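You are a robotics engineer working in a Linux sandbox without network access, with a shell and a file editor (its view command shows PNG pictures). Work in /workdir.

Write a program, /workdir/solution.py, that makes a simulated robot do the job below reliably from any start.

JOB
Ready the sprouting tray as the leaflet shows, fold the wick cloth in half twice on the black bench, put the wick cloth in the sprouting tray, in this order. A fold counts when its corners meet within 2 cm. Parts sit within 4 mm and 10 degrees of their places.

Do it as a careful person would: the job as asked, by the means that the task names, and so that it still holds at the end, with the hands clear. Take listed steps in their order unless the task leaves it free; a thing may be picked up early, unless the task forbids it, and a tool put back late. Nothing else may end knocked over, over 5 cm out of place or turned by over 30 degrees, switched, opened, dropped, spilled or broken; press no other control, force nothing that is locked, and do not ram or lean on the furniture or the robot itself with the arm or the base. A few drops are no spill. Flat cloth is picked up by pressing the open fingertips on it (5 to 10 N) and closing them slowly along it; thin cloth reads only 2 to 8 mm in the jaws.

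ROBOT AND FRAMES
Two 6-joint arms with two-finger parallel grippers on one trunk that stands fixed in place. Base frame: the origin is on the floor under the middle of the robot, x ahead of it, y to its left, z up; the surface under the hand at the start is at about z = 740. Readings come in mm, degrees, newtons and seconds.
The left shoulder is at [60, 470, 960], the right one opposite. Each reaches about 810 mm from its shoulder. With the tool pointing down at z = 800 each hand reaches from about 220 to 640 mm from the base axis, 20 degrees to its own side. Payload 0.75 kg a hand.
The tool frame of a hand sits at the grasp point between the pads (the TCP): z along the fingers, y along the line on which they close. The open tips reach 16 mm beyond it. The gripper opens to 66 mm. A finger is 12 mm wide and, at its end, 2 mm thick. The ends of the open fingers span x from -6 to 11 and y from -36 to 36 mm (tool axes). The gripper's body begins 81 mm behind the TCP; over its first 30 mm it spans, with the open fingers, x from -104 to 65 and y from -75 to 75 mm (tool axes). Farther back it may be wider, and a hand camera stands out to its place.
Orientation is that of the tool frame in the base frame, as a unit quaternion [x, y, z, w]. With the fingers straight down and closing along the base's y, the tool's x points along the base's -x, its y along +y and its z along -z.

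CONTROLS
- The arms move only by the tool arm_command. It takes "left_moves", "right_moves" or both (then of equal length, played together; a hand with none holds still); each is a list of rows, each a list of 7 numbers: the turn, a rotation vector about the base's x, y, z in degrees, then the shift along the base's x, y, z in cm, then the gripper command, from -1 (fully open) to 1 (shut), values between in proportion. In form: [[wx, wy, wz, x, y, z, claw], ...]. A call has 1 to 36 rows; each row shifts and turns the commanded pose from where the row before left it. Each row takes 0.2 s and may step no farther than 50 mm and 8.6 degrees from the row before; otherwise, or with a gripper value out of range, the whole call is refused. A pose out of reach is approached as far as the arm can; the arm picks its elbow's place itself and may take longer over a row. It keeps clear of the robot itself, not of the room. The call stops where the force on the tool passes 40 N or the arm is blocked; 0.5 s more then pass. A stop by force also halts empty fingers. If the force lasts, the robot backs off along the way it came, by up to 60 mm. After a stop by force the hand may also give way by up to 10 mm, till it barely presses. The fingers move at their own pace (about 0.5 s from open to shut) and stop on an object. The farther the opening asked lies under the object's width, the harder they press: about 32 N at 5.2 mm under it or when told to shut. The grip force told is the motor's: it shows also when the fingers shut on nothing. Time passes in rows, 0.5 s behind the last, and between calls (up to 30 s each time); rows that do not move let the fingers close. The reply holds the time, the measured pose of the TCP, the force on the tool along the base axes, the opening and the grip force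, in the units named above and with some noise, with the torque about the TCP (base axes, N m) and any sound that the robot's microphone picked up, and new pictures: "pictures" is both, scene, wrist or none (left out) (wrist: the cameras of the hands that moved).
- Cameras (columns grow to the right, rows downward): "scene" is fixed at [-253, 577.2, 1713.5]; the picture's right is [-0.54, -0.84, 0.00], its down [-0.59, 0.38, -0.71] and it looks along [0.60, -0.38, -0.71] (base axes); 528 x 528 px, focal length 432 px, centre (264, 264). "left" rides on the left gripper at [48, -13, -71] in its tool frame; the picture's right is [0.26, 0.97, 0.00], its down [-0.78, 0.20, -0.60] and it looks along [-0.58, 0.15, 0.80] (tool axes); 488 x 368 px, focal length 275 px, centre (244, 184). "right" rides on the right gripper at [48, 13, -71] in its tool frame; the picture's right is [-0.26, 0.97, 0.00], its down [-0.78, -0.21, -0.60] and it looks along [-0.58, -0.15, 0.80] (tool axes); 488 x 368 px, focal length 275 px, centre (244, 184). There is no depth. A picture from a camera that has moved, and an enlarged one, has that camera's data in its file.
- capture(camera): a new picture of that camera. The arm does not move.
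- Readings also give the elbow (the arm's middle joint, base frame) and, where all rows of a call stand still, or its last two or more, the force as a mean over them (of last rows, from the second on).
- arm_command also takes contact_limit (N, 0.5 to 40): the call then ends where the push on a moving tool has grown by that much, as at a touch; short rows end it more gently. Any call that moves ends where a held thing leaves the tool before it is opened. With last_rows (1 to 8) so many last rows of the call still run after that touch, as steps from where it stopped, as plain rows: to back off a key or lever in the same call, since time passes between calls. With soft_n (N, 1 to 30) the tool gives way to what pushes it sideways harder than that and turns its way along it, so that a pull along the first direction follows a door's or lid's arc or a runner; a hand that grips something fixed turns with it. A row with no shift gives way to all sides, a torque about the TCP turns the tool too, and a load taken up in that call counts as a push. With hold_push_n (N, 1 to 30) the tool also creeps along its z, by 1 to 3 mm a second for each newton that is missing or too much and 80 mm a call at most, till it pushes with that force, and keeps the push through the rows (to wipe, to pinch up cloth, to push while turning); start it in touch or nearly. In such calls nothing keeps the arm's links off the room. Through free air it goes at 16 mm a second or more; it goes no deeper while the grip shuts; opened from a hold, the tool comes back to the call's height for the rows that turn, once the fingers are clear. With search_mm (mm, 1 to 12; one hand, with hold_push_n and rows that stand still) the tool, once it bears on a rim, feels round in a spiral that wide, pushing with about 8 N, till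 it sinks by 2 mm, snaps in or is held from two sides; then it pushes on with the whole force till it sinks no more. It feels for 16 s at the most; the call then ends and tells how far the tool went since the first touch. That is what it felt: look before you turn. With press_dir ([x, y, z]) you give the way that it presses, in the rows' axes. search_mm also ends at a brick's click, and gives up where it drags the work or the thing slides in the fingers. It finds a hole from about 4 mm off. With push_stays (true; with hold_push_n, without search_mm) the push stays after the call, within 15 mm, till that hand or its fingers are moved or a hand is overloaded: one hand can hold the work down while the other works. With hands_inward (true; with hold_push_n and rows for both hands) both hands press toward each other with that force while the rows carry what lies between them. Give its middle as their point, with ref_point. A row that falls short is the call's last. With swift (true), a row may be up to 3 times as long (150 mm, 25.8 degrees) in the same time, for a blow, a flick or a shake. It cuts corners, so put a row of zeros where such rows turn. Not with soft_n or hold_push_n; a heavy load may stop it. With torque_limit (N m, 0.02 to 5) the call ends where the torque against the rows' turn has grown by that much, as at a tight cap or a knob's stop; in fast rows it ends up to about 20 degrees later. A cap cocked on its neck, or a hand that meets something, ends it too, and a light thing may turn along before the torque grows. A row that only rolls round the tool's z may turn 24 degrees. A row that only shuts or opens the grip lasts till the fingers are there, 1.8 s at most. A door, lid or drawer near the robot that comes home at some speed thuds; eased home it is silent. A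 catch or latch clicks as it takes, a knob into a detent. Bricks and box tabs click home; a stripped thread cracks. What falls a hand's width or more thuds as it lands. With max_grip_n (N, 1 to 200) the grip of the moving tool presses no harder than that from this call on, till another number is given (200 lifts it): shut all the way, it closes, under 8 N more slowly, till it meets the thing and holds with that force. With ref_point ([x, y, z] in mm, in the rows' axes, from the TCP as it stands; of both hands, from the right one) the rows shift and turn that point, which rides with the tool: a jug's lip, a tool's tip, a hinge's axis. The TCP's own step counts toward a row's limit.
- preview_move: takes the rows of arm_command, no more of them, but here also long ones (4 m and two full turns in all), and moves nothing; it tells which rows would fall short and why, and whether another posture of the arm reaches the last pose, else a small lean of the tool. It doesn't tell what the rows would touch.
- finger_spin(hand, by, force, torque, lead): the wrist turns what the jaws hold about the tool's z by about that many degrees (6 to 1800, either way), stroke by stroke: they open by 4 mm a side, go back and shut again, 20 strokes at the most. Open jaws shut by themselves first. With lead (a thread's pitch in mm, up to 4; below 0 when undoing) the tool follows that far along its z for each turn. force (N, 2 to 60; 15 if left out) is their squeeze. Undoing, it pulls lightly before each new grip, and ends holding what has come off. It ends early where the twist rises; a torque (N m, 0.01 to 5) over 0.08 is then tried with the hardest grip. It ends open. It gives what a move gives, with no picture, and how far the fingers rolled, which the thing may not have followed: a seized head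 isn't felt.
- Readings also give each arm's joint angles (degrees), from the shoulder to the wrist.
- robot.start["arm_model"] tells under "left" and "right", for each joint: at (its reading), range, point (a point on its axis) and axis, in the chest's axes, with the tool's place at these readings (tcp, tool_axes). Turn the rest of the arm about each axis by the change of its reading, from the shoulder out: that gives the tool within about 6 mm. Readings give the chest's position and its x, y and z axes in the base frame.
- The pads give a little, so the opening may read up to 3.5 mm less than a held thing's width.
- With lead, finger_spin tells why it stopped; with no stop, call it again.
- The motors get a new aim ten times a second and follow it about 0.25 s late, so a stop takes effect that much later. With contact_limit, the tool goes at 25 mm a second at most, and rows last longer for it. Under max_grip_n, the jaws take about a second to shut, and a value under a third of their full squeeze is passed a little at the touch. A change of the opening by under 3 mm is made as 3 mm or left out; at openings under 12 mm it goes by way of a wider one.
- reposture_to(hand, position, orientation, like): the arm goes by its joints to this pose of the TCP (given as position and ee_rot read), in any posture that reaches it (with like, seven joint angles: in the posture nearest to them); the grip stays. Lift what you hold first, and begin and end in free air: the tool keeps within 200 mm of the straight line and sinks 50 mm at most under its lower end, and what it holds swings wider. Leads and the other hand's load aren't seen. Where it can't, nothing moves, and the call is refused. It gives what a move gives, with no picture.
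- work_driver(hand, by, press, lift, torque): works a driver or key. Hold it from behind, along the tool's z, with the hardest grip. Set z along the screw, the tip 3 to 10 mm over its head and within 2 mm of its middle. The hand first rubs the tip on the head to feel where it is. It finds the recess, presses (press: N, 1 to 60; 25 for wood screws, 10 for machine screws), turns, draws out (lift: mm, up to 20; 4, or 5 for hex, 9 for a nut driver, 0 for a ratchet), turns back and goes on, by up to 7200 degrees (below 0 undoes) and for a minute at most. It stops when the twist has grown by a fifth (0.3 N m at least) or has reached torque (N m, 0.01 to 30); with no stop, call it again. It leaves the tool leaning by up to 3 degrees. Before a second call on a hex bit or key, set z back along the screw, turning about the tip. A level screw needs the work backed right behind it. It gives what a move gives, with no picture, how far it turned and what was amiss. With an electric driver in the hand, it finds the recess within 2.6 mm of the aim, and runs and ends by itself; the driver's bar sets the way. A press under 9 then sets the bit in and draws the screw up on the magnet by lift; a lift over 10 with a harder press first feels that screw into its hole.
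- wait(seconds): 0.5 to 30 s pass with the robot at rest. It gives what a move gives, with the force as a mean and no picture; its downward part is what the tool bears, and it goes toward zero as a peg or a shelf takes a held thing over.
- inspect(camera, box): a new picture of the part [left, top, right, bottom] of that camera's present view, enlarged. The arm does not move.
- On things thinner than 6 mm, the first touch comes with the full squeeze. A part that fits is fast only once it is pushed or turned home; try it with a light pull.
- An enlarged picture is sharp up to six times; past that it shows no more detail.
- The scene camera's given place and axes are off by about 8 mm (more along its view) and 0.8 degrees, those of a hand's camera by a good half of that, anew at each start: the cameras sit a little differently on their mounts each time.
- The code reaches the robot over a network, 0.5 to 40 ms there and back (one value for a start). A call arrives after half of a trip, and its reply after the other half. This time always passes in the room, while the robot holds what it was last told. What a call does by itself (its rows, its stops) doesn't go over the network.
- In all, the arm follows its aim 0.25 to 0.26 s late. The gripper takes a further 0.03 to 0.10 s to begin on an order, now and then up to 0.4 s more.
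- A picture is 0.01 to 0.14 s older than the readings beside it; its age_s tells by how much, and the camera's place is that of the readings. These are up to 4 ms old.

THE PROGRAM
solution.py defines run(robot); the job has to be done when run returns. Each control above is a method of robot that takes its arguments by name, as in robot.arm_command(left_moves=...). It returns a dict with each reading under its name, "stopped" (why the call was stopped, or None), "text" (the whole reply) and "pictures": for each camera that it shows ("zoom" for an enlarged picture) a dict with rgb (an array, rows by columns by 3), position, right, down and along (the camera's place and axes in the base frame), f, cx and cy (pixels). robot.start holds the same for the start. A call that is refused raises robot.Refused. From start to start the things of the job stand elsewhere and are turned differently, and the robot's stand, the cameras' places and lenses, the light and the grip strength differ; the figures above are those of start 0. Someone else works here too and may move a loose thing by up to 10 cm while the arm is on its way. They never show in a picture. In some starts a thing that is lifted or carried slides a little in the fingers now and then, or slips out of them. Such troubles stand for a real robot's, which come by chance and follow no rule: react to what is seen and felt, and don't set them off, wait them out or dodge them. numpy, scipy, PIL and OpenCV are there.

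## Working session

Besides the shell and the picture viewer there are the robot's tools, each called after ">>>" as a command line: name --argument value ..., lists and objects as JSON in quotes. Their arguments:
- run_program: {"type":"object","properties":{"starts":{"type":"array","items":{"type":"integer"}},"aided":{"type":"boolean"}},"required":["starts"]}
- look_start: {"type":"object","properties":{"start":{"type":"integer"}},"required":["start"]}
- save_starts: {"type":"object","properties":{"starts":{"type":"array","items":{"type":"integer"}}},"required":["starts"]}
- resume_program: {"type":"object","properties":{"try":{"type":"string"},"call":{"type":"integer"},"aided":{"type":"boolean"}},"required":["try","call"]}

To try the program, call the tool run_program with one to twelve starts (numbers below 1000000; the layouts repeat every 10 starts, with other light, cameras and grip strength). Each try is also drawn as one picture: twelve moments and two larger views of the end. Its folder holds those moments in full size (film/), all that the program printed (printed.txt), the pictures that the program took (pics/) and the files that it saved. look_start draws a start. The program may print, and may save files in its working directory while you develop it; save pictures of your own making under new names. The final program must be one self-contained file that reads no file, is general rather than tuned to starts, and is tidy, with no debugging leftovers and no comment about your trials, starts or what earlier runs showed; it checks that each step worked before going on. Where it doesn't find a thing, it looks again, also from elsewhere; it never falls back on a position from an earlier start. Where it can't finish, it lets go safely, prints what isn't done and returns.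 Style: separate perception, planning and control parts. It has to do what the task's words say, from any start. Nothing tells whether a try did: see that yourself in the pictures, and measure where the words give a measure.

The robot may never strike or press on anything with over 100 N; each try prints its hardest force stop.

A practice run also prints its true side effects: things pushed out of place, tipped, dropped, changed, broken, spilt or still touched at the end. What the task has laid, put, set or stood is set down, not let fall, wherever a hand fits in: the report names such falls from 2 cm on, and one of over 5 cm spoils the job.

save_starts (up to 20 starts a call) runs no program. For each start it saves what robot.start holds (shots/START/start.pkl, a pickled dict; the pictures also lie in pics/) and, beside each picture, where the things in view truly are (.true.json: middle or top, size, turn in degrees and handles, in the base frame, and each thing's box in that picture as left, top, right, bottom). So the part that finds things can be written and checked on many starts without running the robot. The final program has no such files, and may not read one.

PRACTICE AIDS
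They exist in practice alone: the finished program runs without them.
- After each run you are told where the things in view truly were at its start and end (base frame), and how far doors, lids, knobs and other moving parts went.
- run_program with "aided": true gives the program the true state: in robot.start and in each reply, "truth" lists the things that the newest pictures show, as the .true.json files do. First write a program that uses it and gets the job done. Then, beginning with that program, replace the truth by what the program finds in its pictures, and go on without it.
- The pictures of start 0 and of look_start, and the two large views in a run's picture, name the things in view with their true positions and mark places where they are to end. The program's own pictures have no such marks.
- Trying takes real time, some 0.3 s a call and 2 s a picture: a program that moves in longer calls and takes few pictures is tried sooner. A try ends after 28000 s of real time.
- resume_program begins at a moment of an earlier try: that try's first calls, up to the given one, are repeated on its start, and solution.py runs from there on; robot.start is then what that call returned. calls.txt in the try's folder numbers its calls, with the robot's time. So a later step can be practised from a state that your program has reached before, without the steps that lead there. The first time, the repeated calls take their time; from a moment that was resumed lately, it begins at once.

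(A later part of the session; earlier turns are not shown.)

```bash
cd /workdir; cat src/60_plan.py src/90_run.py dev/debug.py dev/c6.py dev/cfg.py
```

```text
# ============================================================================
# Planning: poses for looking, gripping and travelling
# ============================================================================

TRAVEL_Z = 930.0        # the fingertips clear everything but the leaflet at this height


def bearing(hand, point):
    return azimuth_of(np.asarray(point) - hand.model.shoulder)


def aimed(point, azimuth, tilt, offset=FINGERTIP):
    """The tool pose that puts a point of the tool frame on a point of the room."""
    return tool_pose(point, azimuth, tilt) @ frame(None, -np.asarray(offset, float))


def easy_tilt(hand, places, least, most, offset=FINGERTIP):
    """The least tilt with which the hand reaches each (point, azimuth) with a well bent elbow."""
    for tilt in np.arange(least, most + 0.1):
        spare = min(hand.model.spare_reach(aimed(point, azimuth, tilt, offset)) for point, azimuth in places)
        if spare > 60.0:
            break
    if spare < 5.0:
        raise Trouble(f"the {hand.side} hand cannot reach {np.round(places[0][0])}")
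    return tilt


def view_pose(hand, point, azimuth, tilt, offset):
    """A pose from which the camera sees the point at the given place of the tool frame."""
    for _ in range(12):
        pose = aimed(point, azimuth, tilt, offset)
        if hand.model.spare_reach(pose) > 10.0:
            break
        tilt, offset = min(tilt + 3.0, 40.0), np.add(offset, [-4.0, 0.0, 4.0])
    return pose


def within_reach(hand, pose):
    """The pose, drawn toward the shoulder as far as is needed."""
    missing = 8.0 - hand.model.spare_reach(pose)
    return shifted(pose, -heading(bearing(hand, pose[:3, 3])) * 1.1 * max(missing, 0.0))


def raised(hand, pose, z):
    """The pose with the fingertips at least that high."""
    return within_reach(hand, shifted(pose, UP * max(0.0, z - carry(pose, FINGERTIP)[2])))


def backed(pose, distance):
    return pose @ frame(None, [0.0, 0.0, -distance])


def over(hand, pose, z=TRAVEL_Z):
    """A route to the pose that crosses the bench at that height."""
    return [raised(hand, hand.pose, z), raised(hand, pose, z), pose]


def rest_pose(hand):
    side = np.sign(hand.model.shoulder[1])
    return tool_pose(hand.model.shoulder + [330.0, -70.0 * side, 40.0], -10.0 * side, 0.0)


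def note(*words):
    pass


class Job:
    def __init__(self, robot):
        self.body = Body(robot)
        self.left, self.right = self.body.hands["left"], self.body.hands["right"]
        self.tray, self.rack = empty_tray(), full_rack()
        self.rack_home = None

    def survey(self):
        start = self.body.robot.start
        for hand in self.body.hands.values():
            hand.model.mount, _ = find_camera_mount(start["pictures"][hand.side], stated_tool(start, hand.side),
                                                    hand.opening)
        calibrate(self.body, {self.left: self.rack, self.right: self.tray})

    def fetch_rack(self):
        self.rack_home = move_rack(self.left, self.rack, level_frame([400.0, -38.0, BENCH_Z], 0.0))
        self.left.move(*over(self.left, rest_pose(self.left)))
        search(self.right, self.rack)

    def fit(self, slot, socket, turn):
        transfer(self.right, self.rack, self.rack.sockets[slot], self.tray, self.tray.sockets[socket], turn)

    def return_rack(self):
        self.right.move(*over(self.right, rest_pose(self.right)))
        move_rack(self.left, self.rack, self.rack_home)

    def steps(self):
        return [("survey", self.survey), ("fetch", self.fetch_rack),
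                ("feeder1", lambda: self.fit(3, 4, 0.0)), ("feeder2", lambda: self.fit(4, 0, 0.0)),
                ("red", lambda: self.fit(0, 1, 42.0)), ("purple", lambda: self.fit(1, 3, -42.0)),
                ("stake", lambda: self.fit(2, 2, 0.0)), ("return", self.return_rack)]


def run(robot):
    for _, step in Job(robot).steps():
        step()


# ---- development harness
import pickle, traceback, io, sys, time
np.set_printoptions(precision=1, suppress=True, linewidth=200)
LOG=[]; STATE={}
def note(*words):
    with open('notes.txt','a') as f:
        f.write('[%d %.0fs] '%(len(LOG)-1+STATE.get('base',0),STATE.get('t',0))+' '.join(('%.2f'%w if isinstance(w,(float,np.floating)) else str(w)) for w in words)+'\n')
def truth(name):
    return STATE.get('truth',{}).get(name)
class Logged:
    def __init__(s,r):
        s._r=r; s.start=r.start; s.Refused=r.Refused; LOG.append(('start',{},r.start))
    def __getattr__(s,n):
        def f(**k):
            o=getattr(s._r,n)(**k); LOG.append((n,k,o)); STATE['t']=o.get('time_s',STATE.get('t',0))
            if o.get('stopped'): note('   stop:',o['stopped'][:110])
            for l in o['text'].split('\n'):
                if 'sound' in l or 'heard' in l or 'short' in l: note('   text:',l[:160])
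            for t in o.get('truth',[]): STATE.setdefault('truth',{})[t['name']+(' top' if 'top' in t else '')]=t
            return o
        return f
def _flat(x,memo):
    if id(x) in memo: return memo[id(x)]
    if isinstance(x,Logged): return None
    if type(x).__name__ in('Job','Body','Hand','ArmModel','Holder','Socket','Cloth'):
        d=memo[id(x)]={'__class__':type(x).__name__}
        d.update({k:_flat(v,memo) for k,v in vars(x).items() if k!='body' or type(x).__name__!='Holder'}); return d
    if isinstance(x,(list,tuple)): return [_flat(v,memo) for v in x]
    if isinstance(x,dict): return {k:_flat(v,memo) for k,v in x.items()}
    return x if isinstance(x,(np.ndarray,float,int,str,bool,np.generic)) else None
def _restore(x,d,seen):
    if id(x) in seen: return
    seen.add(id(x))
    for k,v in d.items():
        if k=='__class__' or v is None: continue
        cur=getattr(x,k,None)
        if isinstance(v,dict) and '__class__' in v:
            if cur is None: cur=globals()[v['__class__']].__new__(globals()[v['__class__']]); setattr(x,k,cur)
            _restore(cur,v,seen)
        elif k=='sockets':
            for a,b in zip(cur,v): a.filled=b['filled']
        elif k=='hands':
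            for n in v: _restore(cur[n],v[n],seen)
        else: setattr(x,k,v)
def run(robot):
    robot=Logged(robot)
    try:
        if RESUME:
            now=robot.start
            first,base,saved=pickle.load(open('/workdir/runs/%s/ck_%s.pkl'%RESUME,'rb'))
            robot.start=first; job=Job(robot); _restore(job,saved,set()); STATE['base']=base
            LOG[0]=('start',{},first)
        else: job=Job(robot); first=robot.start
        steps=dict(job.steps())
        for name in PLAN or list(steps):
            note('==',name)
            steps[name]() if name in steps else globals()[name](job)
            pickle.dump((first,len(LOG)-1+STATE.get('base',0),_flat(job,{})),open('ck_%s.pkl'%name,'wb'))
            note('== done',name,{h.side:h.model.errors for h in job.body.hands.values()} if name=='survey' else '')
    except Exception: print(traceback.format_exc()[-900:])
    finally: pickle.dump(LOG,open('log.pkl','wb'))

def leaned(pose,vector): return turned(pose,vector,carry(pose,FINGERTIP))
def preview(h,poses):
    cm=h.commands(poses); aims=[h.model.forward(j) for j in cm]
    rows=[h.body.row(difference(b,a),20) for a,b in zip(aims,aims[1:])]
    return h.body.robot.preview_move(**{h.side+'_moves':rows})['text']
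def probe(job):
    L,R=job.left,job.right
    def pv(name,h,*poses):
        route=spaced([[h.pose,*poses]],200)[0]
        s=h.slack.copy(); note(name,preview(h,route)[:330].replace('\n',' ')); h.slack=s
    for x,t in ((265,0),(265,-15),(245,0),(225,0)):
        for z in (750,900):
            pv(f'L az0 x{x} t{t} z{z}',L,aimed([350,100,900],0,0),aimed([350,-20,z],0,t),aimed([x,-20,z],0,t))
    for x in (265,245):
      for az in (-180,0):
        pv(f'L faces az{az} x{x}',L,aimed([350,100,900],az/2,0),leaned(aimed([350,10,760],az,0),[-40,0,0]),leaned(aimed([x,10,745],az,0),[-40,0,0]))
        pv(f'R faces az{az} x{x}',R,aimed([350,-200,900],-az/2,0),leaned(aimed([350,-130,760],-az,0),[40,0,0]),leaned(aimed([x,-130,745],-az,0),[40,0,0]))
    note(L.model.limits,R.model.limits)
    for h,s,y in((L,1,10),(R,-1,-130)):
        for a0 in(180,0,-180):
            for d in(1,-1):
                q=h.model.reading_for(aimed([350,y+s*100,900],a0/2,0),h.joints); out=[]
                for k in np.linspace(0,1,7):
                    p=leaned(aimed([407-142*np.cos(k*np.pi),y,745+120*np.sin(k*np.pi)],a0+d*180*k,0),[-40*s,0,0]); q=h.model.reading_for(p,q); out.append(q.round())
                note(h.side,a0,d,out[0],out[3],out[6])
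def eased(h,pose,toward,spare=15):
    axis=np.cross(UP,unit(toward))
    for a in range(0,60):
        p=leaned(pose,axis*a)
        if h.model.spare_reach(p)>spare: break
    return p
def fold1x(job):
    b=job.body; L,R=job.left,job.right; zoom(job); c=cl(); w=46
    near={L:c[0],R:c[1]}; far={L:c[3],R:c[2]}; sg={L:1,R:-1}; az={L:-90,R:90}; tilt={L:4,R:0}
    for h in near: h.aperture=w
    def grip(h):
        return aimed(np.r_[(near[h]+far[h])[:2]/2,742.5]+[0,-(14 if h is L else -5),0],az[h],tilt[h])
    b.move({h:over(h,shifted(grip(h),[0,sg[h]*75,170])) for h in near})
    for h in near:
        p=h.look()
        for d,y in((near,-45),(far,-135)):
            s=sight_corner(p,level_frame([*d[h][:2],742],y*sg[h]),12); d[h]=s.pose[:3,3]
    b.move({h:[shifted(grip(h),UP*30)] for h in near})
    pinch(b,{h:grip(h) for h in near})
    if min(h.opening for h in near)<.8: raise Trouble('missed')
    A={h:h.tip for h in near}; half=np.linalg.norm(A[L]-A[R])/2; m=(A[L]+A[R])/2; X=XN+half
    def at(h,x,y,z,yaw):
        p=aimed([x,y,742+z]+sg[h]*half*heading(90+yaw),az[h]+yaw,tilt[h])
        return eased(h,p,[-.25,-1,0] if h is R else [0,1,0])
    for ts in ([(m[0],m[1],60,0),(440,-40,160,10),(415,-20,160,50),(X,0,160,90),(X,Y0,155,90)],[(X,Y0-25,127,90),(X,Y0-80,75,90),(X,Y0-140,18,90),(X,Y0-168,8,90)]):
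        b.move({h:[at(h,*t) for t in ts] for h in near},speed=STEADY); zoom(job)
    b.set_openings({h:22 for h in near},1)
    b.move({h:[shifted(h.pose,[0,0,70])] for h in near},speed=SLOW*2)
    for h in near: h.look()
    b.move({L:[raised(L,L.pose,850),aimed([300,100,880],0,0)],R:[raised(R,R.pose,850),aimed([420,-250,880],90,0)]})
    b.move({L:[aimed([300,300,900],0,0)],R:[aimed([300,-300,900],0,0)]}); zoom(job,(400,-40,760),200)
def fold2x(job):
    q=queued(); note(q); b=job.body; L,R=job.left,job.right; c=tcl(job); sg={L:1,R:-1}; S=q['S']
    n=(c[0]+c[3])/2; f=(c[1]+c[2])/2; u=unit(f-n); side=np.cross(UP,u); yaw=azimuth_of(u)
    C={L:n*[1,1,0]+UP*741,R:(n-side*150+u*6)*[1,1,0]+UP*744}
    def pose(h,p,spin,lean): return leaned(aimed(p,sg[h]*spin,0),[-sg[h]*lean,0,0])
    for h in C: h.aperture=50
    b.move({h:over(h,backed(pose(h,C[h]+[0,0,0],0,40),60),850) for h in C})
    off={}
    for h in C:
        p=h.look(); s=sight_corner(p,level_frame(C[h],yaw-45*sg[h]),14); note('corner',s.pose[:3,3],C[h],s.matched); off[h]=s.pose[:3,3]-C[h]
    T={h:np.array([262+off[h][0],C[h][1]+off[h][1]-sg[h]*S,C[h][2]+1]) for h in C}
    G={h:pose(h,T[h],0,40) for h in C}
    b.move({h:[backed(G[h],25)] for h in C},speed=STEADY)
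    b.move({h:[G[h]] for h in C},speed=SLOW)
    for h in C: h.settle(G[h],level=2.5); note('at',difference(h.pose,G[h]),h.force); h.look()
    b.set_openings({h:0 for h in C},4)
    for h in C: note('closed',h.opening); h.look()
    A={h:h.tip for h in C}; span=np.linalg.norm(f-n)-2*(262-n[0])
    def at(h,k):
        a=np.radians(k); p=A[h]+u*span/2*(1-np.cos(a)); p[2]+=q['H']*np.sin(a)+6*k/180
        return eased(h,pose(h,p,k*160/180,40+25*np.sin(a)),[-1,0,0],5)
    for ks in ([15,30],[45,60,75,90],[105,120,135,150],[165,172]):
        b.move({h:[at(h,k) for k in ks] for h in C},speed=STEADY); zoom(job,(400,-40,780),220)
        if min(h.opening for h in C)<.5: raise Trouble('lost')
        if ks[-1]>140:
            for h in C: h.look()
    c=cl(); d=((c[1]+c[2])-(c[0]+c[3]))/2*[1,1,0]; note('miss',d)
    b.move({h:[at(h,180)] for h in C},speed=SLOW); zoom(job,(400,-40,780),220)
    b.set_openings({h:14 for h in C},2)
    b.move({h:[shifted(h.pose,[0,sg[h]*30,8]),shifted(h.pose,[0,sg[h]*45,50])] for h in C},speed=SLOW*1.5)
    for h in C: h.look()
    b.move({h:[aimed([400,sg[h]*200,900],sg[h]*70,0)] for h in C})
    b.move({h:[aimed([300,sg[h]*450,950],0,0)] for h in C}); zoom(job,(450,-40,760),200); note('SPREAD',spread())
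RESUME=('048_start3','fold1x'); PLAN=['fold2x']; Q0=49
QUEUE=[dict(S=18,H=120)]
```

```bash
cd /workdir; cat src/10_model.py src/20_vision.py
```

```text
# ============================================================================
# The robot's model: kinematics and the errors of its readings
# ============================================================================

FULL_OPENING = 66.0
FINGERTIP = np.array([3.0, 0.0, 15.5])      # middle of the fingers' end, tool frame
PAD = np.array([2.0, 0.0, 5.0])             # where the pads bear on a part


class ArmModel:
    """Tells where a hand and its camera truly are, given what the motors read."""

    JOINTS = [0, 1, 3, 4, 5, 6]
    OFFSET_SPREAD = np.array([0.7, 2.0, 2.0, 2.5, 3.0, 2.5])
    BEND_SPREAD = np.array([1.0, 1.0])
    MOUNT_TURN_SPREAD = 0.3

    def __init__(self, start, side):
        data = start["arm_model"][side]
        chest = np.array(start["chest position"], float)
        self.home = np.array(data["at"], float)[self.JOINTS]
        self.limits = np.array(data["range"], float)[self.JOINTS]
        self.points = np.array(data["point"], float)[self.JOINTS] + chest
        self.axes = unit(np.array(data["axis"], float)[self.JOINTS])
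        axes = Rotation.from_matrix(np.array(data["tool_axes"]).T).as_matrix()
        self.tool = frame(axes, data["tcp"] + chest)
        self.shoulder = self.points[1]
        self.hand_length = np.linalg.norm(self.tool[:3, 3] - self.points[4])
        upper = self.points[2] - self.shoulder
        self.upper_length = np.linalg.norm(upper)
        self.fore_length = np.linalg.norm(self.points[4] - self.points[2])
        self.least_rise = np.radians(90.0 - angle_between(upper, UP) - (self.limits[1, 1] - self.home[1]))
        self.errors = np.zeros(8)
        self.mount = np.eye(4)

    def forward(self, joints, with_jacobian=False):
        pose, axes, points = np.eye(4), [], []
        for axis, point, angle in zip(self.axes, self.points, joints - self.home):
            axes.append(pose[:3, :3] @ axis)
            points.append(carry(pose, point))
            turn = rotation(axis * angle)
            pose = pose @ frame(turn, point - turn @ point)
        pose = pose @ self.tool
        if not with_jacobian:
            return pose
        linear = np.radians(np.cross(axes, pose[:3, 3] - points))
        return pose, np.vstack([linear.T, np.transpose(axes)])

    def solve(self, pose, joints):
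        """The joint angles for a pose, in the posture nearest to the given one."""
        weights = np.array([1.0, 1.0, 1.0, 3.0, 3.0, 3.0])
        joints = np.array(joints, float)
        for _ in range(60):
            now, jacobian = self.forward(joints, True)
            miss = difference(pose, now) * weights
            if np.abs(miss).max() < 0.01:
                break
            jacobian = jacobian * weights[:, None]
            step = np.linalg.solve(jacobian.T @ jacobian + 0.01 * np.eye(6), jacobian.T @ miss)
            joints += step * min(1.0, 12.0 / np.abs(step).max())
        return joints

    def refined(self, joints, pose):
        """Joint angles that agree best with their own rounded readings and with the tool's."""
        now, jacobian = self.forward(joints, True)
        weights = np.array([0.5, 0.5, 0.5, 0.7, 0.7, 0.7])
        jacobian = jacobian * weights[:, None]
        return joints + np.linalg.solve(jacobian.T @ jacobian + np.eye(6), jacobian.T @ (difference(pose, now) * weights))

    def joint_errors(self, joints, errors):
        """Fixed offsets, and the bend of shoulder and elbow under their weight."""
        upper = np.sin(np.radians(joints[1] + 11.0))
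        fore = np.sin(np.radians(joints[1] + joints[2]))
        bend = np.zeros(6)
        bend[1] = errors[6] * (0.6 * upper + 0.4 * fore)
        bend[2] = errors[7] * fore
        return errors[:6] + bend

    def true_pose(self, joints, errors=None):
        errors = self.errors if errors is None else errors
        return self.forward(joints + self.joint_errors(joints, errors))

    def reading_for(self, pose, joints):
        """The joint readings at which the tool truly has this pose."""
        true = self.solve(pose, joints + self.joint_errors(joints, self.errors))
        for _ in range(2):
            joints = true - self.joint_errors(joints, self.errors)
        return joints

    def spare_reach(self, pose):
        """How much farther the arm could stretch with the tool in this pose."""
        wrist = pose[:3, 3] - self.hand_length * pose[:3, 2] - self.shoulder
        out = np.hypot(*wrist[:2])
        rise = max(np.arctan2(wrist[2], out), self.least_rise)
        return self.fore_length - np.hypot(out - self.upper_length * np.cos(rise),
                                           wrist[2] - self.upper_length * np.sin(rise))

    def calibrate(self, sightings):
        """Fit the errors to sightings of one thing that stands still on the bench.

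        Returns the thing's pose and the worst remaining misfit, in standard deviations.
        """
        play = np.diag(np.array([0.8, 0.8, 0.8, 0.2, 0.2, 0.2]) ** 2)
        whiten = [np.linalg.cholesky(np.linalg.inv(s.covariance + play)).T for s in sightings]
        seen = [inverse(s.picture.camera) @ s.pose for s in sightings]
        last = sightings[-1].pose
        spread = np.r_[self.OFFSET_SPREAD, self.BEND_SPREAD, [self.MOUNT_TURN_SPREAD] * 3]

        def turned_mount(x):
            return frame(rotation(x[8:11]), FINGERTIP) @ frame(None, -FINGERTIP) @ self.mount

        def thing(x):
            return level_frame([last[0, 3] + x[11], last[1, 3] + x[12], BENCH_Z], yaw_of(last) + x[13])

        def misfit(x):
            mount, place = turned_mount(x), thing(x)
            parts = [w @ difference(self.true_pose(s.picture.joints, x[:8]) @ mount @ relative, place)
                     for s, relative, w in zip(sightings, seen, whiten)]
            return np.concatenate(parts + [x[:11] / spread])

        best = least_squares(misfit, np.r_[self.errors, np.zeros(6)], loss="soft_l1", f_scale=2.0)
        self.errors, self.mount = best.x[:8], turned_mount(best.x)
        return thing(best.x), float(np.abs(best.fun).max())


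# ============================================================================
# Perception: pictures, and fitting solids to their edges
# ============================================================================

def colour_features(rgb):
    """Two measures of tint that do not depend on the light's strength, and brightness."""
    r, g, b = np.moveaxis(np.log(np.asarray(rgb, np.float32) + 12.0), -1, 0)
    return np.stack([r - g, b - (r + g) / 2, (r + g + b) / 6], -1)


class Picture:
    """A picture, with the pose that its camera is believed to have."""

    def __init__(self, data, camera=None):
        self.rgb = np.ascontiguousarray(data["rgb"], dtype=np.uint8)
        self.colours = self.rgb.astype(np.float32)
        self.focal = float(data["f"])
        self.centre = np.array([data["cx"], data["cy"]], float)
        self.size = np.array(self.rgb.shape[1::-1])
        self.camera = stated_camera(data) if camera is None else camera
        self.tool = None
        self.joints = None
        self.hidden = np.zeros(self.rgb.shape[:2], np.uint8)

    @property
    def eye(self):
        return self.camera[:3, 3]

    def project(self, points):
        local = (np.asarray(points, float) - self.eye) @ self.camera[:3, :3]
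        return local[..., :2] / np.maximum(local[..., 2:], 1.0) * self.focal + self.centre

    def scale_at(self, point):
        """Pixels per mm."""
        return self.focal / np.linalg.norm(point - self.eye)

    def rays(self, pixels):
        flat = (np.asarray(pixels, float) - self.centre) / self.focal
        return unit(np.concatenate([flat, np.ones_like(flat[..., :1])], -1) @ self.camera[:3, :3].T)

    def on_level(self, pixels, z):
        """Where the pixels' rays meet a level plane; very far off if they do not."""
        rays = self.rays(pixels)
        return self.eye + rays * ((z - self.eye[2]) / np.minimum(rays[..., 2], -1e-3))[..., None]

    def lookup(self, image, pixels):
        column, row = np.moveaxis(np.clip(pixels, 0, self.size - 1).astype(int), -1, 0)
        return image[row, column]

    def shows(self, pixels, margin=2.0):
        inside = np.all((pixels > margin) & (pixels < self.size - margin), -1)
        return inside & (self.lookup(self.hidden, pixels) == 0)

    def sample(self, pixels):
        """Colours at a two-dimensional array of pixels."""
        grid = (pixels - 0.5).astype(np.float32)
        return cv2.remap(self.colours, grid[..., 0], grid[..., 1], cv2.INTER_LINEAR,
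                         borderMode=cv2.BORDER_REPLICATE)

    def hide_fingers(self, opening):
        for sign in (1, -1):
            corners = []
            for height, margin in ((-1.0, 1.2), (25.0, 1.8), (45.0, 4.0), (68.0, 9.0)):
                for x in (7.8 + 0.205 * height + margin, -1.9 - 0.365 * height - margin):
                    for y in (-0.8, 2.4 + 0.43 * height + margin):
                        corners.append([x, sign * (opening / 2 + y), FINGERTIP[2] - height])
            pixels = np.clip(self.project(carry(self.tool, corners)), -20000, 20000)
            cv2.fillConvexPoly(self.hidden, cv2.convexHull(pixels.astype(np.int32)), 1)


def stated_camera(data):
    axes = np.stack([data["right"], data["down"], data["along"]], 1)
    return frame(Rotation.from_matrix(axes).as_matrix(), data["position"])


def stated_tool(reply, side):
    return frame(Rotation.from_quat(reply[side + "_ee_rot"]).as_matrix(), reply[side + "_position"])


COLOURS = {
    "red": (205, 55, 40), "purple": (120, 65, 150), "yellow": (230, 180, 40),
    "blue": (45, 90, 175), "green": (75, 130, 75), "white": (240, 240, 240),
    "clear": (150, 150, 150), "grey": (120, 120, 120), "metal": (np.nan, np.nan, np.nan),
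}


@dataclass
class Solid:
    """A box between two corners, or the upright cylinder inside that box.

    Its edges are looked for only in pictures with at least the given scale, in
    pixels per mm. A solid of no colour only hides what is behind it.
    """
    low: np.ndarray
    high: np.ndarray
    colour: str
    round: bool = False
    scale: float = 0.0
    pose: np.ndarray = field(default_factory=lambda: np.eye(4))

    def placed(self, pose, traced=True):
        return Solid(self.low, self.high, self.colour, self.round, self.scale if traced else np.inf, pose @ self.pose)

    def hit(self, eye, rays):
        """Distance along each ray to the solid (inf for a miss), and the face that it meets."""
        start = carry(inverse(self.pose), eye)
        rays = rays @ self.pose[:3, :3] + 1e-12
        a, b = (self.low - start) / rays, (self.high - start) / rays
        near, far = np.minimum(a, b), np.maximum(a, b)
        if self.round:
            offset = (start - (self.low + self.high) / 2)[:2]
            square = (rays[:, :2] ** 2).sum(1)
            middle = -(rays[:, :2] @ offset) / square
            spread = middle ** 2 - (offset @ offset - ((self.high[0] - self.low[0]) / 2) ** 2) / square
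            half = np.where(spread > 0, np.sqrt(np.abs(spread)), -1.0)
            near[:, :2], far[:, :2] = (middle - half)[:, None], (middle + half)[:, None]
        enter = near.max(1)
        return np.where((enter < far.min(1)) & (enter > 0), enter, np.inf), near.argmax(1)

    def edges(self, eye):
        """Points on the edges and on the outline, each with the edge's direction."""
        middle, size = (self.low + self.high) / 2, self.high - self.low
        points, directions = [], []

        def add_line(start, direction, length):
            count = int(np.clip(length / 2.5, 2, 30))
            along = (np.arange(count) + 0.5) / count * length
            points.append(start + along[:, None] * direction)
            directions.append(np.tile(direction, (count, 1)))

        if self.round:
            radius = size[0] / 2
            angles = np.linspace(0, 2 * np.pi, int(16 + 1.5 * radius), endpoint=False)
            spokes = np.stack([np.cos(angles), np.sin(angles), 0 * angles], 1)
            for z in ([self.high[2]] if size[2] < 1 else [self.low[2], self.high[2]]):
                points.append([middle[0], middle[1], z] + radius * spokes)
                directions.append(np.cross(UP, spokes))
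            offset = carry(inverse(self.pose), eye) - middle
            if size[2] >= 1 and np.hypot(*offset[:2]) > radius:
                grazing = np.degrees(np.arccos(radius / np.hypot(*offset[:2])))
                for sign in (1, -1):
                    foot = middle - UP * size[2] / 2 + radius * heading(azimuth_of(offset) + sign * grazing)
                    add_line(foot, UP, size[2])
        else:
            for axis in np.flatnonzero(size > 5):
                for corner in ((0, 0), (0, 1), (1, 0), (1, 1)):
                    add_line(self.low + np.insert(corner, axis, 0) * size, np.eye(3)[axis], size[axis])
        return carry(self.pose, np.vstack(points)), np.vstack(directions) @ self.pose[:3, :3].T


def box(x, y, z, colour):
    low, high = np.array([x, y, z], float).T
    return Solid(low, high, colour)


def cylinder(radius, z, colour, at=(0.0, 0.0), scale=0.0):
    low = np.array([at[0] - radius, at[1] - radius, z[0]], float)
    high = np.array([at[0] + radius, at[1] + radius, z[1]], float)
    return Solid(low, high, colour, True, scale)


def first_hits(solids, eye, rays):
    """For each ray the index of the nearest solid (-1 for none), its face and its distance."""
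    hits = [solid.hit(eye, rays) for solid in solids]
    distances, faces = np.array([h[0] for h in hits]), np.array([h[1] for h in hits])
    nearest, each = distances.argmin(0), np.arange(len(rays))
    distance = distances[nearest, each]
    return np.where(np.isfinite(distance), nearest, -1), faces[nearest, each], distance


def image_normals(picture, points, directions):
    pixels = picture.project(points)
    along = unit(picture.project(points + 0.05 * directions) - pixels)
    return pixels, np.stack([-along[:, 1], along[:, 0]], 1)


def visible_edges(picture, solids):
    """Edge points that the picture should show, with their direction and change of colour."""
    traced = [(i, *s.edges(picture.eye)) for i, s in enumerate(solids)
              if s.colour and picture.scale_at(carry(s.pose, (s.low + s.high) / 2)) > s.scale]
    owner = np.concatenate([np.full(len(points), i) for i, points, _ in traced])
    points, directions = np.vstack([t[1] for t in traced]), np.vstack([t[2] for t in traced])
    pixels, normals = image_normals(picture, points, directions)
    distance = np.linalg.norm(points - picture.eye, axis=1)
    step = normals * (0.3 * picture.focal / distance)[:, None]
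    (a, face_a, far_a), (b, face_b, far_b) = (
        first_hits(solids, picture.eye, picture.rays(pixels + sign * step)) for sign in (-1, 1))
    names = np.array([s.colour or "" for s in solids] + ["grey"])
    crease = (a == b) & (face_a != face_b) & (names[a] == "grey")
    keep = picture.shows(pixels) & ((a == owner) | (b == owner)) & (names[a] != "") & (names[b] != "")
    keep &= crease | (names[a] != names[b]) | ((a < 0) != (b < 0))
    keep &= np.abs(np.minimum(far_a, far_b) - distance) < 4.0
    features = colour_features([COLOURS[name or "grey"] for name in names])
    features[-1, 2] = np.nan
    change = np.nan_to_num(features[b] - features[a])
    change[np.linalg.norm(change, axis=1) < 0.2] = 0.0
    return points[keep], directions[keep], unit(change[keep])


def find_edges(picture, pixels, normals, changes, reach):
    """Look along each normal for an edge of the expected kind: its offset, and whether there is one."""
    offsets = np.arange(-reach - 2.0, reach + 2.01, 0.5)
    profiles = picture.sample(pixels[:, None] + offsets[None, :, None] * normals[:, None])
    strength = np.linalg.norm(gaussian_filter1d(profiles, 1.8, axis=1, order=1), axis=-1)
    slopes = unit(gaussian_filter1d(colour_features(profiles), 2.2, axis=1, order=1))
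    agreement = np.where(changes.any(1)[:, None], (slopes * changes[:, None]).sum(-1), 1.0)
    peak = (strength >= np.roll(strength, 1, 1)) & (strength > np.roll(strength, -1, 1))
    score = np.sqrt(strength) * peak * (agreement > 0.3) * agreement * np.exp(-0.5 * (offsets / reach) ** 2)
    score[:, np.abs(offsets) > reach] = 0.0
    best, each = np.clip(score.argmax(1), 1, len(offsets) - 2), np.arange(len(pixels))
    before, top, after = (strength[each, best + k] for k in (-1, 0, 1))
    fine = np.clip(0.5 * (before - after) / np.minimum(before - 2 * top + after, -1e-6), -1, 1)
    offset = offsets[best] + 0.5 * fine
    found = (score[each, best] > 0) & (top > 1.5) & picture.shows(pixels + offset[:, None] * normals)
    return offset, found


@dataclass
class Sighting:
    """A thing's pose as fitted in one picture."""
    picture: Picture
    pose: np.ndarray
    covariance: np.ndarray
    matched: int
    share: float


def fit_pose(picture, edges_at, pose, spread, reaches, expected=None):
    """Move a pose till the edges that edges_at(pose) lists lie on those in the picture.

    spread tells how far it may lie from the expected pose, as six deviations
    or as their covariance; reaches are the searches' lengths in pixels.
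    """
    expected = pose if expected is None else expected
    prior = np.linalg.inv(spread if np.ndim(spread) == 2 else np.diag(np.square(spread, dtype=float)))
    information, close = prior, np.zeros(1, bool)
    for reach in reaches:
        points, directions, changes = edges_at(pose)
        if len(points) < 6:
            return Sighting(picture, pose, np.linalg.inv(prior), 0, 0.0)
        pixels, normals = image_normals(picture, points, directions)
        offset, found = find_edges(picture, pixels, normals, changes, reach)
        targets = pixels + offset[:, None] * normals
        local = carry(inverse(pose), points)

        def misses(trial):
            return ((picture.project(carry(trial, local)) - targets) * normals).sum(1)

        noise = max(0.8, reach / 3.0)
        for tolerance in (reach / 2.0, reach / 3.0, reach / 4.0):
            miss = misses(pose)
            jacobian = np.stack([(misses(nudged(pose, 0.01 * e)) - miss) / 0.01 for e in np.eye(6)], 1)
            weight = found / (1 + (miss / tolerance) ** 2) ** 2 / noise ** 2
            information = jacobian.T @ (weight[:, None] * jacobian) + prior
            pull = jacobian.T @ (weight * miss) + prior @ difference(pose, expected)
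            pose = nudged(pose, -np.linalg.solve(information, pull))
        close = found & (np.abs(misses(pose)) < max(1.0, reach / 2.5))
    return Sighting(picture, pose, np.linalg.inv(information), int(close.sum()), float(close.mean()))


def fit_solids(picture, solids, pose, spread, reaches, others=(), expected=None):
    """Fit a thing made of solids, with reaches in mm; others are placed solids that may hide it."""
    reaches = np.maximum(2.0, np.multiply(reaches, picture.scale_at(pose[:3, 3])))
    others = [solid.placed(np.eye(4), traced=False) for solid in others]

    def edges_at(trial):
        return visible_edges(picture, [solid.placed(trial) for solid in solids] + others)

    return fit_pose(picture, edges_at, pose, spread, reaches, expected)


def sweep(picture, solids, poses, shifts, step, others=()):
    """Each pose, moved by the shift with which its edges agree best with the picture; the best of them first."""
    blur = max(1.2, 0.65 * step * picture.scale_at(poses[0][:3, 3]))
    smooth = cv2.GaussianBlur(colour_features(picture.rgb), (0, 0), blur)
    down, across = (slope * blur for slope in np.gradient(smooth, axis=(0, 1)))
    others = [solid.placed(np.eye(4), traced=False) for solid in others]
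    trials = []
    for pose in poses:
        edges = visible_edges(picture, [solid.placed(pose) for solid in solids] + others)
        points, directions, changes = (data[::1 + len(data) // 150] for data in edges)
        _, normals = image_normals(picture, points, directions)
        pixels = picture.project(points + shifts[:, None])
        slopes = picture.lookup(across, pixels) * normals[:, :1] + picture.lookup(down, pixels) * normals[:, 1:]
        scores = np.where(changes.any(1), np.tanh((slopes * changes).sum(-1) / 0.07),
                          0.6 * np.tanh(np.abs(slopes[..., 2]) / 0.05))
        scores = (scores * picture.shows(pixels)).sum(1) * len(edges[0]) / max(len(points), 1)
        trials.append((scores.max(), shifted(pose, shifts[scores.argmax()])))
    return [pose for _, pose in sorted(trials, key=lambda trial: -trial[0])]


def grid(first, second, step):
    """Shifts a step apart that fill the parallelogram spanned by two vectors, either way."""
    a, b = (np.linspace(-1, 1, 2 * int(np.linalg.norm(v) / step) + 1)[:, None] * v for v in (first, second))
    return (a[:, None] + b).reshape(-1, 3)


def finger_edges(opening):
    """The fingertips' outline in the tool frame: points, and directions with the finger on one hand."""
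    points, directions = [], []
    for sign in (1, -1):
        front, back = np.array([7.8, opening / 2, FINGERTIP[2]]), np.array([-1.9, opening / 2, FINGERTIP[2]])
        for start, line, first, last, count in (
                (front + [0, 2.4, 0], np.array([8.2, 17.15, -40.0]), 0.05, 0.7, 12),
                (front, back - front, 0.15, 0.85, 6),
                (back, np.array([-14.6, 4.1, -40.0]), 0.05, 1.0, 14)):
            points.append((start + np.linspace(first, last, count)[:, None] * line) * [1, sign, 1])
            way = -1.0 if count == 12 else 1.0
            directions.append(np.tile(unit(line) * [1, sign, 1] * way * sign, (count, 1)))
    return np.vstack(points), np.vstack(directions)


def find_camera_mount(data, tool, opening):
    """The hand camera's true pose in the tool frame, from the fingertips in its picture."""
    picture = Picture(data, inverse(tool) @ stated_camera(data))
    points, directions = finger_edges(opening)
    _, normals = image_normals(picture, points, directions)
    shifts = np.mgrid[-14:14.1:1.0, -14:14.1:1.0, -15:15.1:2.5].reshape(3, -1).T @ picture.camera[:3, :3].T
    pixels = picture.project(points + shifts[:, None])
    light = cv2.GaussianBlur(colour_features(picture.rgb)[..., 2], (0, 0), 0.7)
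    contrast = picture.lookup(light, pixels + 4 * normals) - picture.lookup(light, pixels - 4 * normals)
    guess = frame(None, shifts[np.clip(contrast, -0.25, 0.3).sum(1).argmax()])
    lighter = np.tile(UP, (len(points), 1))
    fit = fit_pose(picture, lambda pose: (carry(pose, points), directions @ pose[:3, :3].T, lighter),
                   guess, [15, 15, 15, 0.5, 0.5, 0.5], (8, 5, 3, 2, 2), np.eye(4))
    return inverse(fit.pose) @ picture.camera, fit.share
```

```bash
cd /workdir; cat src/30_things.py src/70_parts.py
```

```text
# ============================================================================
# Perception: the things of the job
# ============================================================================

SOCKET_TOP = 26.0       # height of the tray's and the rack's top over the bench
SEAT = 6.0              # height of a seated part's foot over the bench


@dataclass
class Kind:
    """A kind of part. Its frame has the origin at its foot and z along it."""
    name: str
    colour: str
    solids: list
    width: float        # across the place where it is held
    grip_height: float  # where the pads bear on it
    mark_height: float  # of the middle of its coloured portion
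    stem: float         # radius of the portion that enters the socket
    height: float


def dial(name, colour):
    solids = [cylinder(4.0, (0, 20), "metal"), cylinder(7.0, (20, 34), "metal"),
              cylinder(15.0, (33.8, 46.2), colour), cylinder(12.8, (46.7, 46.8), "white")]
    return Kind(name, colour, solids, 30.0, 40.0, 41.0, 4.0, 46.0)


FEEDER = Kind("drip feeder", "blue",
              [cylinder(10.0, (0, 20), "blue"), cylinder(14.0, (20, 31), "blue"),
               cylinder(16.0, (34, 86), "clear", scale=np.inf),
               *(cylinder(16.1, (z - 0.55, z + 0.55), "blue", scale=2.2) for z in (48, 60, 72))],
              32.0, 54.0, 25.0, 10.0, 86.0)
THERMOMETER = dial("dial thermometer", "red")
METER = dial("moisture meter", "purple")
STAKE = Kind("name stake", "yellow",
             [cylinder(4.0, (0, 20), "yellow"), cylinder(7.0, (20, 34), "yellow"),
              box((-1.5, 1.5), (-15, 15), (34.5, 56), "yellow")],
             30.0, 44.0, 40.0, 4.0, 56.0)


@dataclass
class Socket:
    kind: Kind
    at: tuple
    filled: bool

    @property
    def seat(self):
        return frame(None, [*self.at, SEAT])


class Holder:
    """The tray or the rack. Its frame lies on the bench under the middle socket."""

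    def __init__(self, name, body, sockets, ringed):
        self.name, self.body, self.sockets, self.ringed = name, body, sockets, ringed
        self.pose = None

    def solids(self):
        solids = list(self.body)
        for socket in self.sockets:
            kind, top = socket.kind, SOCKET_TOP
            if self.ringed:
                solids.append(cylinder(kind.stem + 7.4, (top, top + 0.1), kind.colour, socket.at))
            if socket.filled:
                solids += [solid.placed(socket.seat) for solid in kind.solids[1:]]
            else:
                bore = cylinder(kind.stem + 2.0, (top, top + 0.2), "green" if self.ringed else None, socket.at)
                solids.append(bore)
        return solids

    def placed_solids(self):
        return [solid.placed(self.pose) for solid in self.solids()]

    def marks(self):
        """The coloured spots by which it is known: their colours and places."""
        return [(s.kind.colour, np.array([*s.at, SEAT + s.kind.mark_height if s.filled else SOCKET_TOP]))
                for s in self.sockets if s.filled or self.ringed]


def empty_tray():
    body = [box((-21.5, 21.5), (-110, 110), (0, SOCKET_TOP), "green"),
            box((-241, -21.5), (-109.5, 109.5), (0, SOCKET_TOP - 0.7), "green")]
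    kinds = (FEEDER, THERMOMETER, STAKE, METER, FEEDER)
    sockets = [Socket(kind, (0.0, 46.0 * (2 - i)), False) for i, kind in enumerate(kinds)]
    return Holder("sprouting tray", body, sockets, True)


def full_rack():
    body = [box((-120, 120), (-24, 24), (1, SOCKET_TOP), "grey")]
    kinds = (THERMOMETER, METER, STAKE, FEEDER, FEEDER)
    sockets = [Socket(kind, (48.0 * (i - 2), 0.0), True) for i, kind in enumerate(kinds)]
    return Holder("socket block", body, sockets, False)


HUES = {"red": (2, 16, 0.42), "yellow": (48, 13, 0.5), "green": (122, 38, 0.18),
        "blue": (222, 22, 0.3), "purple": (283, 34, 0.22)}


def colour_mask(picture, colour):
    smooth = cv2.GaussianBlur(picture.colours, (0, 0), 0.7)
    hue, saturation, value = np.moveaxis(cv2.cvtColor(smooth, cv2.COLOR_RGB2HSV), -1, 0)
    middle, width, least = HUES[colour]
    return (np.abs(wrap(hue - middle)) < width) & (saturation > least) & (value > 45) & (picture.hidden == 0)


def colour_spots(picture, colour, z, sizes=(8.0, 60.0)):
    """Where spots of a colour and of about a part's size would lie at this height."""
    mask = cv2.morphologyEx(colour_mask(picture, colour).astype(np.uint8), cv2.MORPH_CLOSE, np.ones((3, 3)))
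    _, _, stats, _ = cv2.connectedComponentsWithStats(mask)
    stats = stats[1:][stats[1:, cv2.CC_STAT_AREA] >= 8]
    places = picture.on_level(stats[:, :2] + stats[:, 2:4] / 2, z)
    size = stats[:, 2:4].max(1) * np.linalg.norm(places - picture.eye, axis=1) / picture.focal
    return places[(size > sizes[0]) & (size < sizes[1]) & (np.linalg.norm(places[:, :2], axis=1) < 1200)]


def guess_poses(picture, holder):
    """Poses that put the holder's coloured marks on spots in the picture, the best first."""
    marks = holder.marks()
    local = np.array([place for _, place in marks])
    spots = [colour_spots(picture, colour, BENCH_Z + place[2]) for colour, place in marks]
    guesses = []
    for i in range(len(marks)):
        for j in range(i):
            span = np.linalg.norm((local[i] - local[j])[:2])
            for a in spots[i]:
                for b in spots[j]:
                    stretch = np.linalg.norm((a - b)[:2]) / span
                    if not 0.7 < stretch < 1.35:
                        continue
                    axes = rotation([0, 0, azimuth_of(a - b) - azimuth_of(local[i] - local[j])])
                    middle = (local[i] + local[j]) / 2
                    places = (a + b) / 2 + (local - middle) @ axes.T * stretch
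                    gaps = np.array([np.linalg.norm((s - p)[:, :2], axis=1).min(initial=99.0)
                                     for s, p in zip(spots, places)])
                    if (gaps < 14).sum() >= min(3, len(marks)):
                        origin = np.r_[(places.mean(0) - axes @ local.mean(0))[:2], BENCH_Z]
                        guesses.append((np.minimum(gaps, 20).sum() + 10 * abs(stretch - 1), frame(axes, origin)))
    distinct = []
    for _, pose in sorted(guesses, key=lambda guess: guess[0]):
        if all(np.abs(difference(pose, other)).max() > 6 for other in distinct):
            distinct.append(pose)
    return distinct[:3]


def sight_holder(picture, holder, calibrated=True, others=()):
    """Find the tray or the rack in a picture: where it was last, else by its colours."""
    spread = [12, 12, 3, 0.6, 0.6, 5] if calibrated else [25, 25, 15, 4, 4, 6]
    solids = holder.solids()

    def refine(pose):
        level = level_frame([*pose[:2, 3], BENCH_Z], yaw_of(pose))
        return fit_solids(picture, solids, pose, spread, (7, 6, 4, 3, 2, 1.3, 0.9), others, level)

    def swept(pose):
        poses = [pose @ level_frame([0, 0, 0], yaw) for yaw in np.arange(-9, 9.1, 1.5)]
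        return sweep(picture, solids, poses, grid(26 * heading(0), 26 * heading(90), 2.0), 2.0, others)[0]

    sightings = []
    if holder.pose is not None:
        sightings.append(refine(holder.pose))
        if sightings[0].share > 0.7 and sightings[0].matched > 25:
            return sightings[0]
    for pose in [holder.pose] * len(sightings) + guess_poses(picture, holder):
        sightings.append(refine(swept(pose)))
        if sightings[-1].share > 0.75 and sightings[-1].matched > 60:
            break
    return max((s for s in sightings if s.share > 0.55 and s.matched > 40), key=lambda s: s.matched, default=None)


def sight_held(picture, kind, pose):
    """Fit a part that is pinched in the fingers, where it may have slid or swung."""
    (across, closing, along), pinch = picture.tool[:3, :3].T, carry(picture.tool, PAD)
    ways = np.array([np.r_[np.radians(np.cross(turn, pose[:3, 3] - pinch)), turn]
                     for turn in (2.0 * across, 3.0 * closing, 2.0 * along)]
                    + [np.r_[slide, 0, 0, 0] for slide in (2.0 * across, 0.8 * closing, 2.0 * along)])
    spread, reaches = ways.T @ ways, (2.0, 1.5, 1.0, 0.8, 0.6)
    best = fit_solids(picture, kind.solids, pose, spread, reaches)
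    if best.share < 0.8:
        poses = [turned(pose, closing * angle, pinch) for angle in np.arange(-36, 37, 3)]
        starts = sweep(picture, kind.solids, poses, grid(10 * across, 16 * along, 1.0), 1.0)[:5]
        fits = [fit_solids(picture, kind.solids, start, spread, reaches) for start in starts]
        best = max([best] + fits, key=lambda fit: fit.share)
    return best if best.share > 0.5 else None


def sight_seated(picture, kind, seat, others):
    """Fit a part that should stand in a socket."""
    sighting = fit_solids(picture, kind.solids[1:], seat, [0.7, 0.7, 4.0, 1.0, 1.0, 6.0], (3, 2, 1.2, 0.8), others)
    return sighting if sighting.share > 0.55 else None


# ============================================================================
# The job: readying the tray
# ============================================================================

RACK_WEIGHT = 5.5
RACK_GRIP_Z = 10.0


def search(hand, holder, calibrated=True):
    """Look for the tray or the rack from one place after another, and note where it is."""
    side = np.sign(hand.model.shoulder[1])
    spots = [(560, 240), (560, 400), (560, 80), (420, 240), (420, 400), (420, 80), (660, 300), (560, 540)]
    if side < 0:
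        spots = [(590, 400), (560, 250), (560, 540), (420, 400), (420, 250), (500, 80), (420, 540), (680, 400)]
    spots = [np.array([x, side * y, BENCH_Z]) for x, y in spots]
    if holder.pose is not None:
        spots.insert(0, holder.pose[:3, 3])
    for spot in spots:
        hand.move(*over(hand, view_pose(hand, spot, bearing(hand, spot) * 0.6, 0.0, (-130, 0, 270))))
        sighting = sight_holder(hand.look(), holder, calibrated)
        if sighting:
            holder.pose = sighting.pose
            return sighting
    raise Trouble(f"the {holder.name} was not found")


def calibrate(body, pairs):
    """Each hand looks at its holder from several sides, which shows the errors of its readings."""
    sightings = {hand: [search(hand, holder, False)] for hand, holder in pairs.items()}
    views = [(0, 4, (-35, 0, 150)), (42, 22, (-10, 0, 135)), (0, 30, (-15, 0, 135)), (-42, 22, (-10, 0, 135)),
             (-20, 0, (-20, 0, 130))]
    for turn, tilt, offset in views:
        routes = {}
        for hand, holder in pairs.items():
            point = carry(holder.pose, UP * SOCKET_TOP)
            routes[hand] = [view_pose(hand, point, bearing(hand, point) + turn, tilt, offset)]
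        body.move(routes)
        for hand, holder in pairs.items():
            sighting = sight_holder(hand.look(), holder, False)
            if sighting:
                sightings[hand].append(sighting)
                holder.pose = sighting.pose
    for hand, holder in pairs.items():
        holder.pose, misfit = hand.model.calibrate(sightings[hand])
        note("calibrated", hand.side, len(sightings[hand]), hand.model.errors, misfit, holder.pose[:3, 3],
             [round(s.share, 2) for s in sightings[hand]])


def locate(hand, holder, others=(), picture=None):
    """Measure the holder's pose from where the hand is. Returns how far it is from where it was believed."""
    sighting = sight_holder(picture or hand.look(), holder, others=others)
    if sighting is None:
        note("  locate", holder.name, "failed")
        return None
    step = difference(sighting.pose, holder.pose)
    note("  locate", holder.name, step, sighting.matched, sighting.share)
    holder.pose = sighting.pose
    return max(np.linalg.norm(step[:3]), 2.0 * abs(step[5]))


def close_in(hand, holder, goal, distance, others=lambda: ()):
    """Go to the pose goal() backed off by a distance, and look, till the holder is where it was believed."""
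    for _ in range(4):
        hand.move(*over(hand, backed(goal(), distance), TRAVEL_Z - 60))
        moved = locate(hand, holder, others())
        if moved is None:
            search(hand, holder)
        elif moved < 12.0:
            return
    raise Trouble(f"the {holder.name} could not be kept in view")


def rack_grip(rack_pose, tilt):
    return rack_pose @ aimed([4.0, 0.0, RACK_GRIP_Z], 0.0, tilt)


def move_rack(hand, rack, place):
    """Carry the rack, just clear of the bench, to a new pose. Returns where it was taken from."""
    def tilt():
        return easy_tilt(hand, [(carry(p, [4, 0, RACK_GRIP_Z]), yaw_of(p)) for p in (rack.pose, place)], 8.0, 19.0)

    hand.set_opening(FULL_OPENING)
    close_in(hand, rack, lambda: rack_grip(rack.pose, tilt()), 110.0)
    grip = rack_grip(rack.pose, tilt())
    hand.move(shifted(grip, UP * 60), shifted(grip, UP * 26))
    locate(hand, rack)
    grip = rack_grip(rack.pose, tilt())
    hand.settle(shifted(grip, UP * 24), level=3.0, height=5.0)
    hand.move(grip, speed=SLOW)
    hand.settle(grip, level=2.5, height=3.0)
    hand.set_opening(SHUT, 3)
    note("rack gripped", hand.opening, difference(hand.pose, grip))
    origin = rack.pose
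    held = inverse(hand.pose) @ rack.pose
    hand.load = RACK_WEIGHT
    start = shifted(hand.pose, UP * 20)
    hand.move(start, speed=SLOW)
    note("rack lifted", difference(hand.pose, start), hand.force)
    down = place @ inverse(held)
    hand.move(start, shifted(down, UP * 18), speed=STEADY)
    note("rack carried", difference(hand.pose, shifted(down, UP * 18)), hand.force)
    hand.move(shifted(down, UP * 4), speed=SLOW)
    note("rack low", difference(hand.pose, down), hand.force)
    hand.load = 0.0
    hand.move(down, speed=SLOW)
    note("rack down", difference(hand.pose, down), hand.force)
    hand.set_opening(FULL_OPENING, 3)
    rack.pose = place
    hand.move(shifted(hand.pose, UP * 60), backed(down, 130.0))
    locate(hand, rack)
    return origin


CLOSE_UP = (130, 0, 358, 230)       # the window of a hand's picture that shows a held part and what is under it


class Dropped(Trouble):
    """What the hand held has slipped out of it."""


class HeldPart:
    """A part in the fingers, with its pose in the tool frame."""

    def __init__(self, hand, kind, pose):
        self.hand, self.kind = hand, kind
        self.in_hand = inverse(hand.pose) @ pose

    @property
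    def pose(self):
        return self.hand.pose @ self.in_hand

    def solids(self):
        return [solid.placed(self.pose) for solid in self.kind.solids]

    def tool_for(self, pose):
        return pose @ inverse(self.in_hand)

    def check(self):
        if self.hand.opening < self.kind.width - 8.0:
            raise Dropped(f"the {self.kind.name} slipped out of the fingers")

    def move(self, *poses, speed=FAST):
        self.hand.move(*(within_reach(self.hand, self.tool_for(pose)) for pose in poses), speed=speed)
        self.check()

    def measure(self, picture):
        """Note how it lies in the fingers now. Returns how far its foot has moved in them."""
        sighting = sight_held(picture, self.kind, self.pose)
        if sighting is None:
            note("  held part not seen")
            return 0.0
        step = difference(sighting.pose, self.pose)
        note("  held", step, sighting.matched, sighting.share)
        self.in_hand = inverse(picture.tool) @ sighting.pose
        return np.linalg.norm(step[:3])


def part_grip(kind, turn, tilt):
    """The tool's pose in the part's frame."""
    return aimed(UP * kind.grip_height, turn, tilt, PAD)


def take_part(hand, rack, slot, grip):
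    """Draw a part out of the rack."""
    kind = slot.kind

    def goal():
        return rack.pose @ slot.seat @ grip

    hand.aperture = kind.width + 18.0
    close_in(hand, rack, lambda: shifted(goal(), rack.pose[:3, 0] * -0.4 * max(slot.at[0], 0.0)), 90.0)
    hand.move(backed(goal(), kind.height - kind.grip_height + 20.0))
    locate(hand, rack, picture=hand.look(CLOSE_UP))
    hand.move(goal(), speed=SLOW)
    note("settled", hand.settle(goal(), PAD), difference(hand.pose, goal()))
    hand.set_opening(SHUT, 3)
    part = HeldPart(hand, kind, rack.pose @ slot.seat)
    note(kind.name, "gripped", hand.opening, difference(hand.pose, goal()))
    part.check()
    part.move(shifted(part.pose, UP * 32), speed=SLOW)
    slot.filled = False
    part.measure(hand.look(CLOSE_UP))
    return part


def insert_part(part, tray, socket):
    """Bring a held part over its socket and push it home."""
    hand = part.hand

    def above(height):
        return shifted(tray.pose @ socket.seat, UP * height)

    lookout = shifted(above(90), -heading(yaw_of(tray.pose)) * 8)
    part.move(shifted(part.pose, UP * 55), lookout)
    picture = hand.look()
    part.measure(picture)
    locate(hand, tray, part.solids(), picture)
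    for _ in range(4):
        part.move(above(28), speed=STEADY)
        picture = hand.look(CLOSE_UP)
        part.measure(picture)
        locate(hand, tray, part.solids(), picture)
        hover = part.tool_for(above(24))
        note("settled", hand.settle(hover, part.in_hand[:3, 3], 0.8, 2.5), difference(part.pose, above(24)))
        for aim, reached in ((11, 15.5), (5, 15.5), (-2, 2.5), (-10, 2.5)):
            height = part.pose[2, 3] - above(0)[2, 3]
            if height > reached and (aim > 0 or height < 15.5):
                hand.shift(above(aim)[:3, 3] - part.pose[:3, 3], SLOW, pressing=True)
                note("  down", difference(part.pose, above(0)), hand.force)
        part.check()
        if part.pose[2, 3] < above(3.5)[2, 3]:
            hand.shift(np.zeros(3))
            return
        hand.shift(UP * (above(28)[2, 3] - part.pose[2, 3]), SLOW)
    raise Trouble(f"the {part.kind.name} would not enter its socket")


def transfer(hand, rack, slot, tray, socket, turn):
    kind = slot.kind
    places = [(carry(h.pose @ s.seat, UP * (kind.grip_height + 15)), yaw_of(h.pose) + turn)
              for h, s in ((rack, slot), (tray, socket))]
    part = take_part(hand, rack, slot, part_grip(kind, turn, easy_tilt(hand, places, 24.0 if turn else 16.0, 32.0, PAD)))
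    insert_part(part, tray, socket)
    hand.set_opening(kind.width + 9.0, 2)
    hand.move(backed(hand.pose, kind.height - kind.grip_height + 22.0), backed(hand.pose, 80), speed=STEADY)
    others = tray.placed_solids()
    socket.filled = True
    picture = hand.look(CLOSE_UP)
    locate(hand, tray, picture=picture)
    s = sight_seated(picture, kind, tray.pose @ socket.seat, others)
    note("seated", s and (difference(s.pose, tray.pose @ socket.seat), s.matched, s.share))
```

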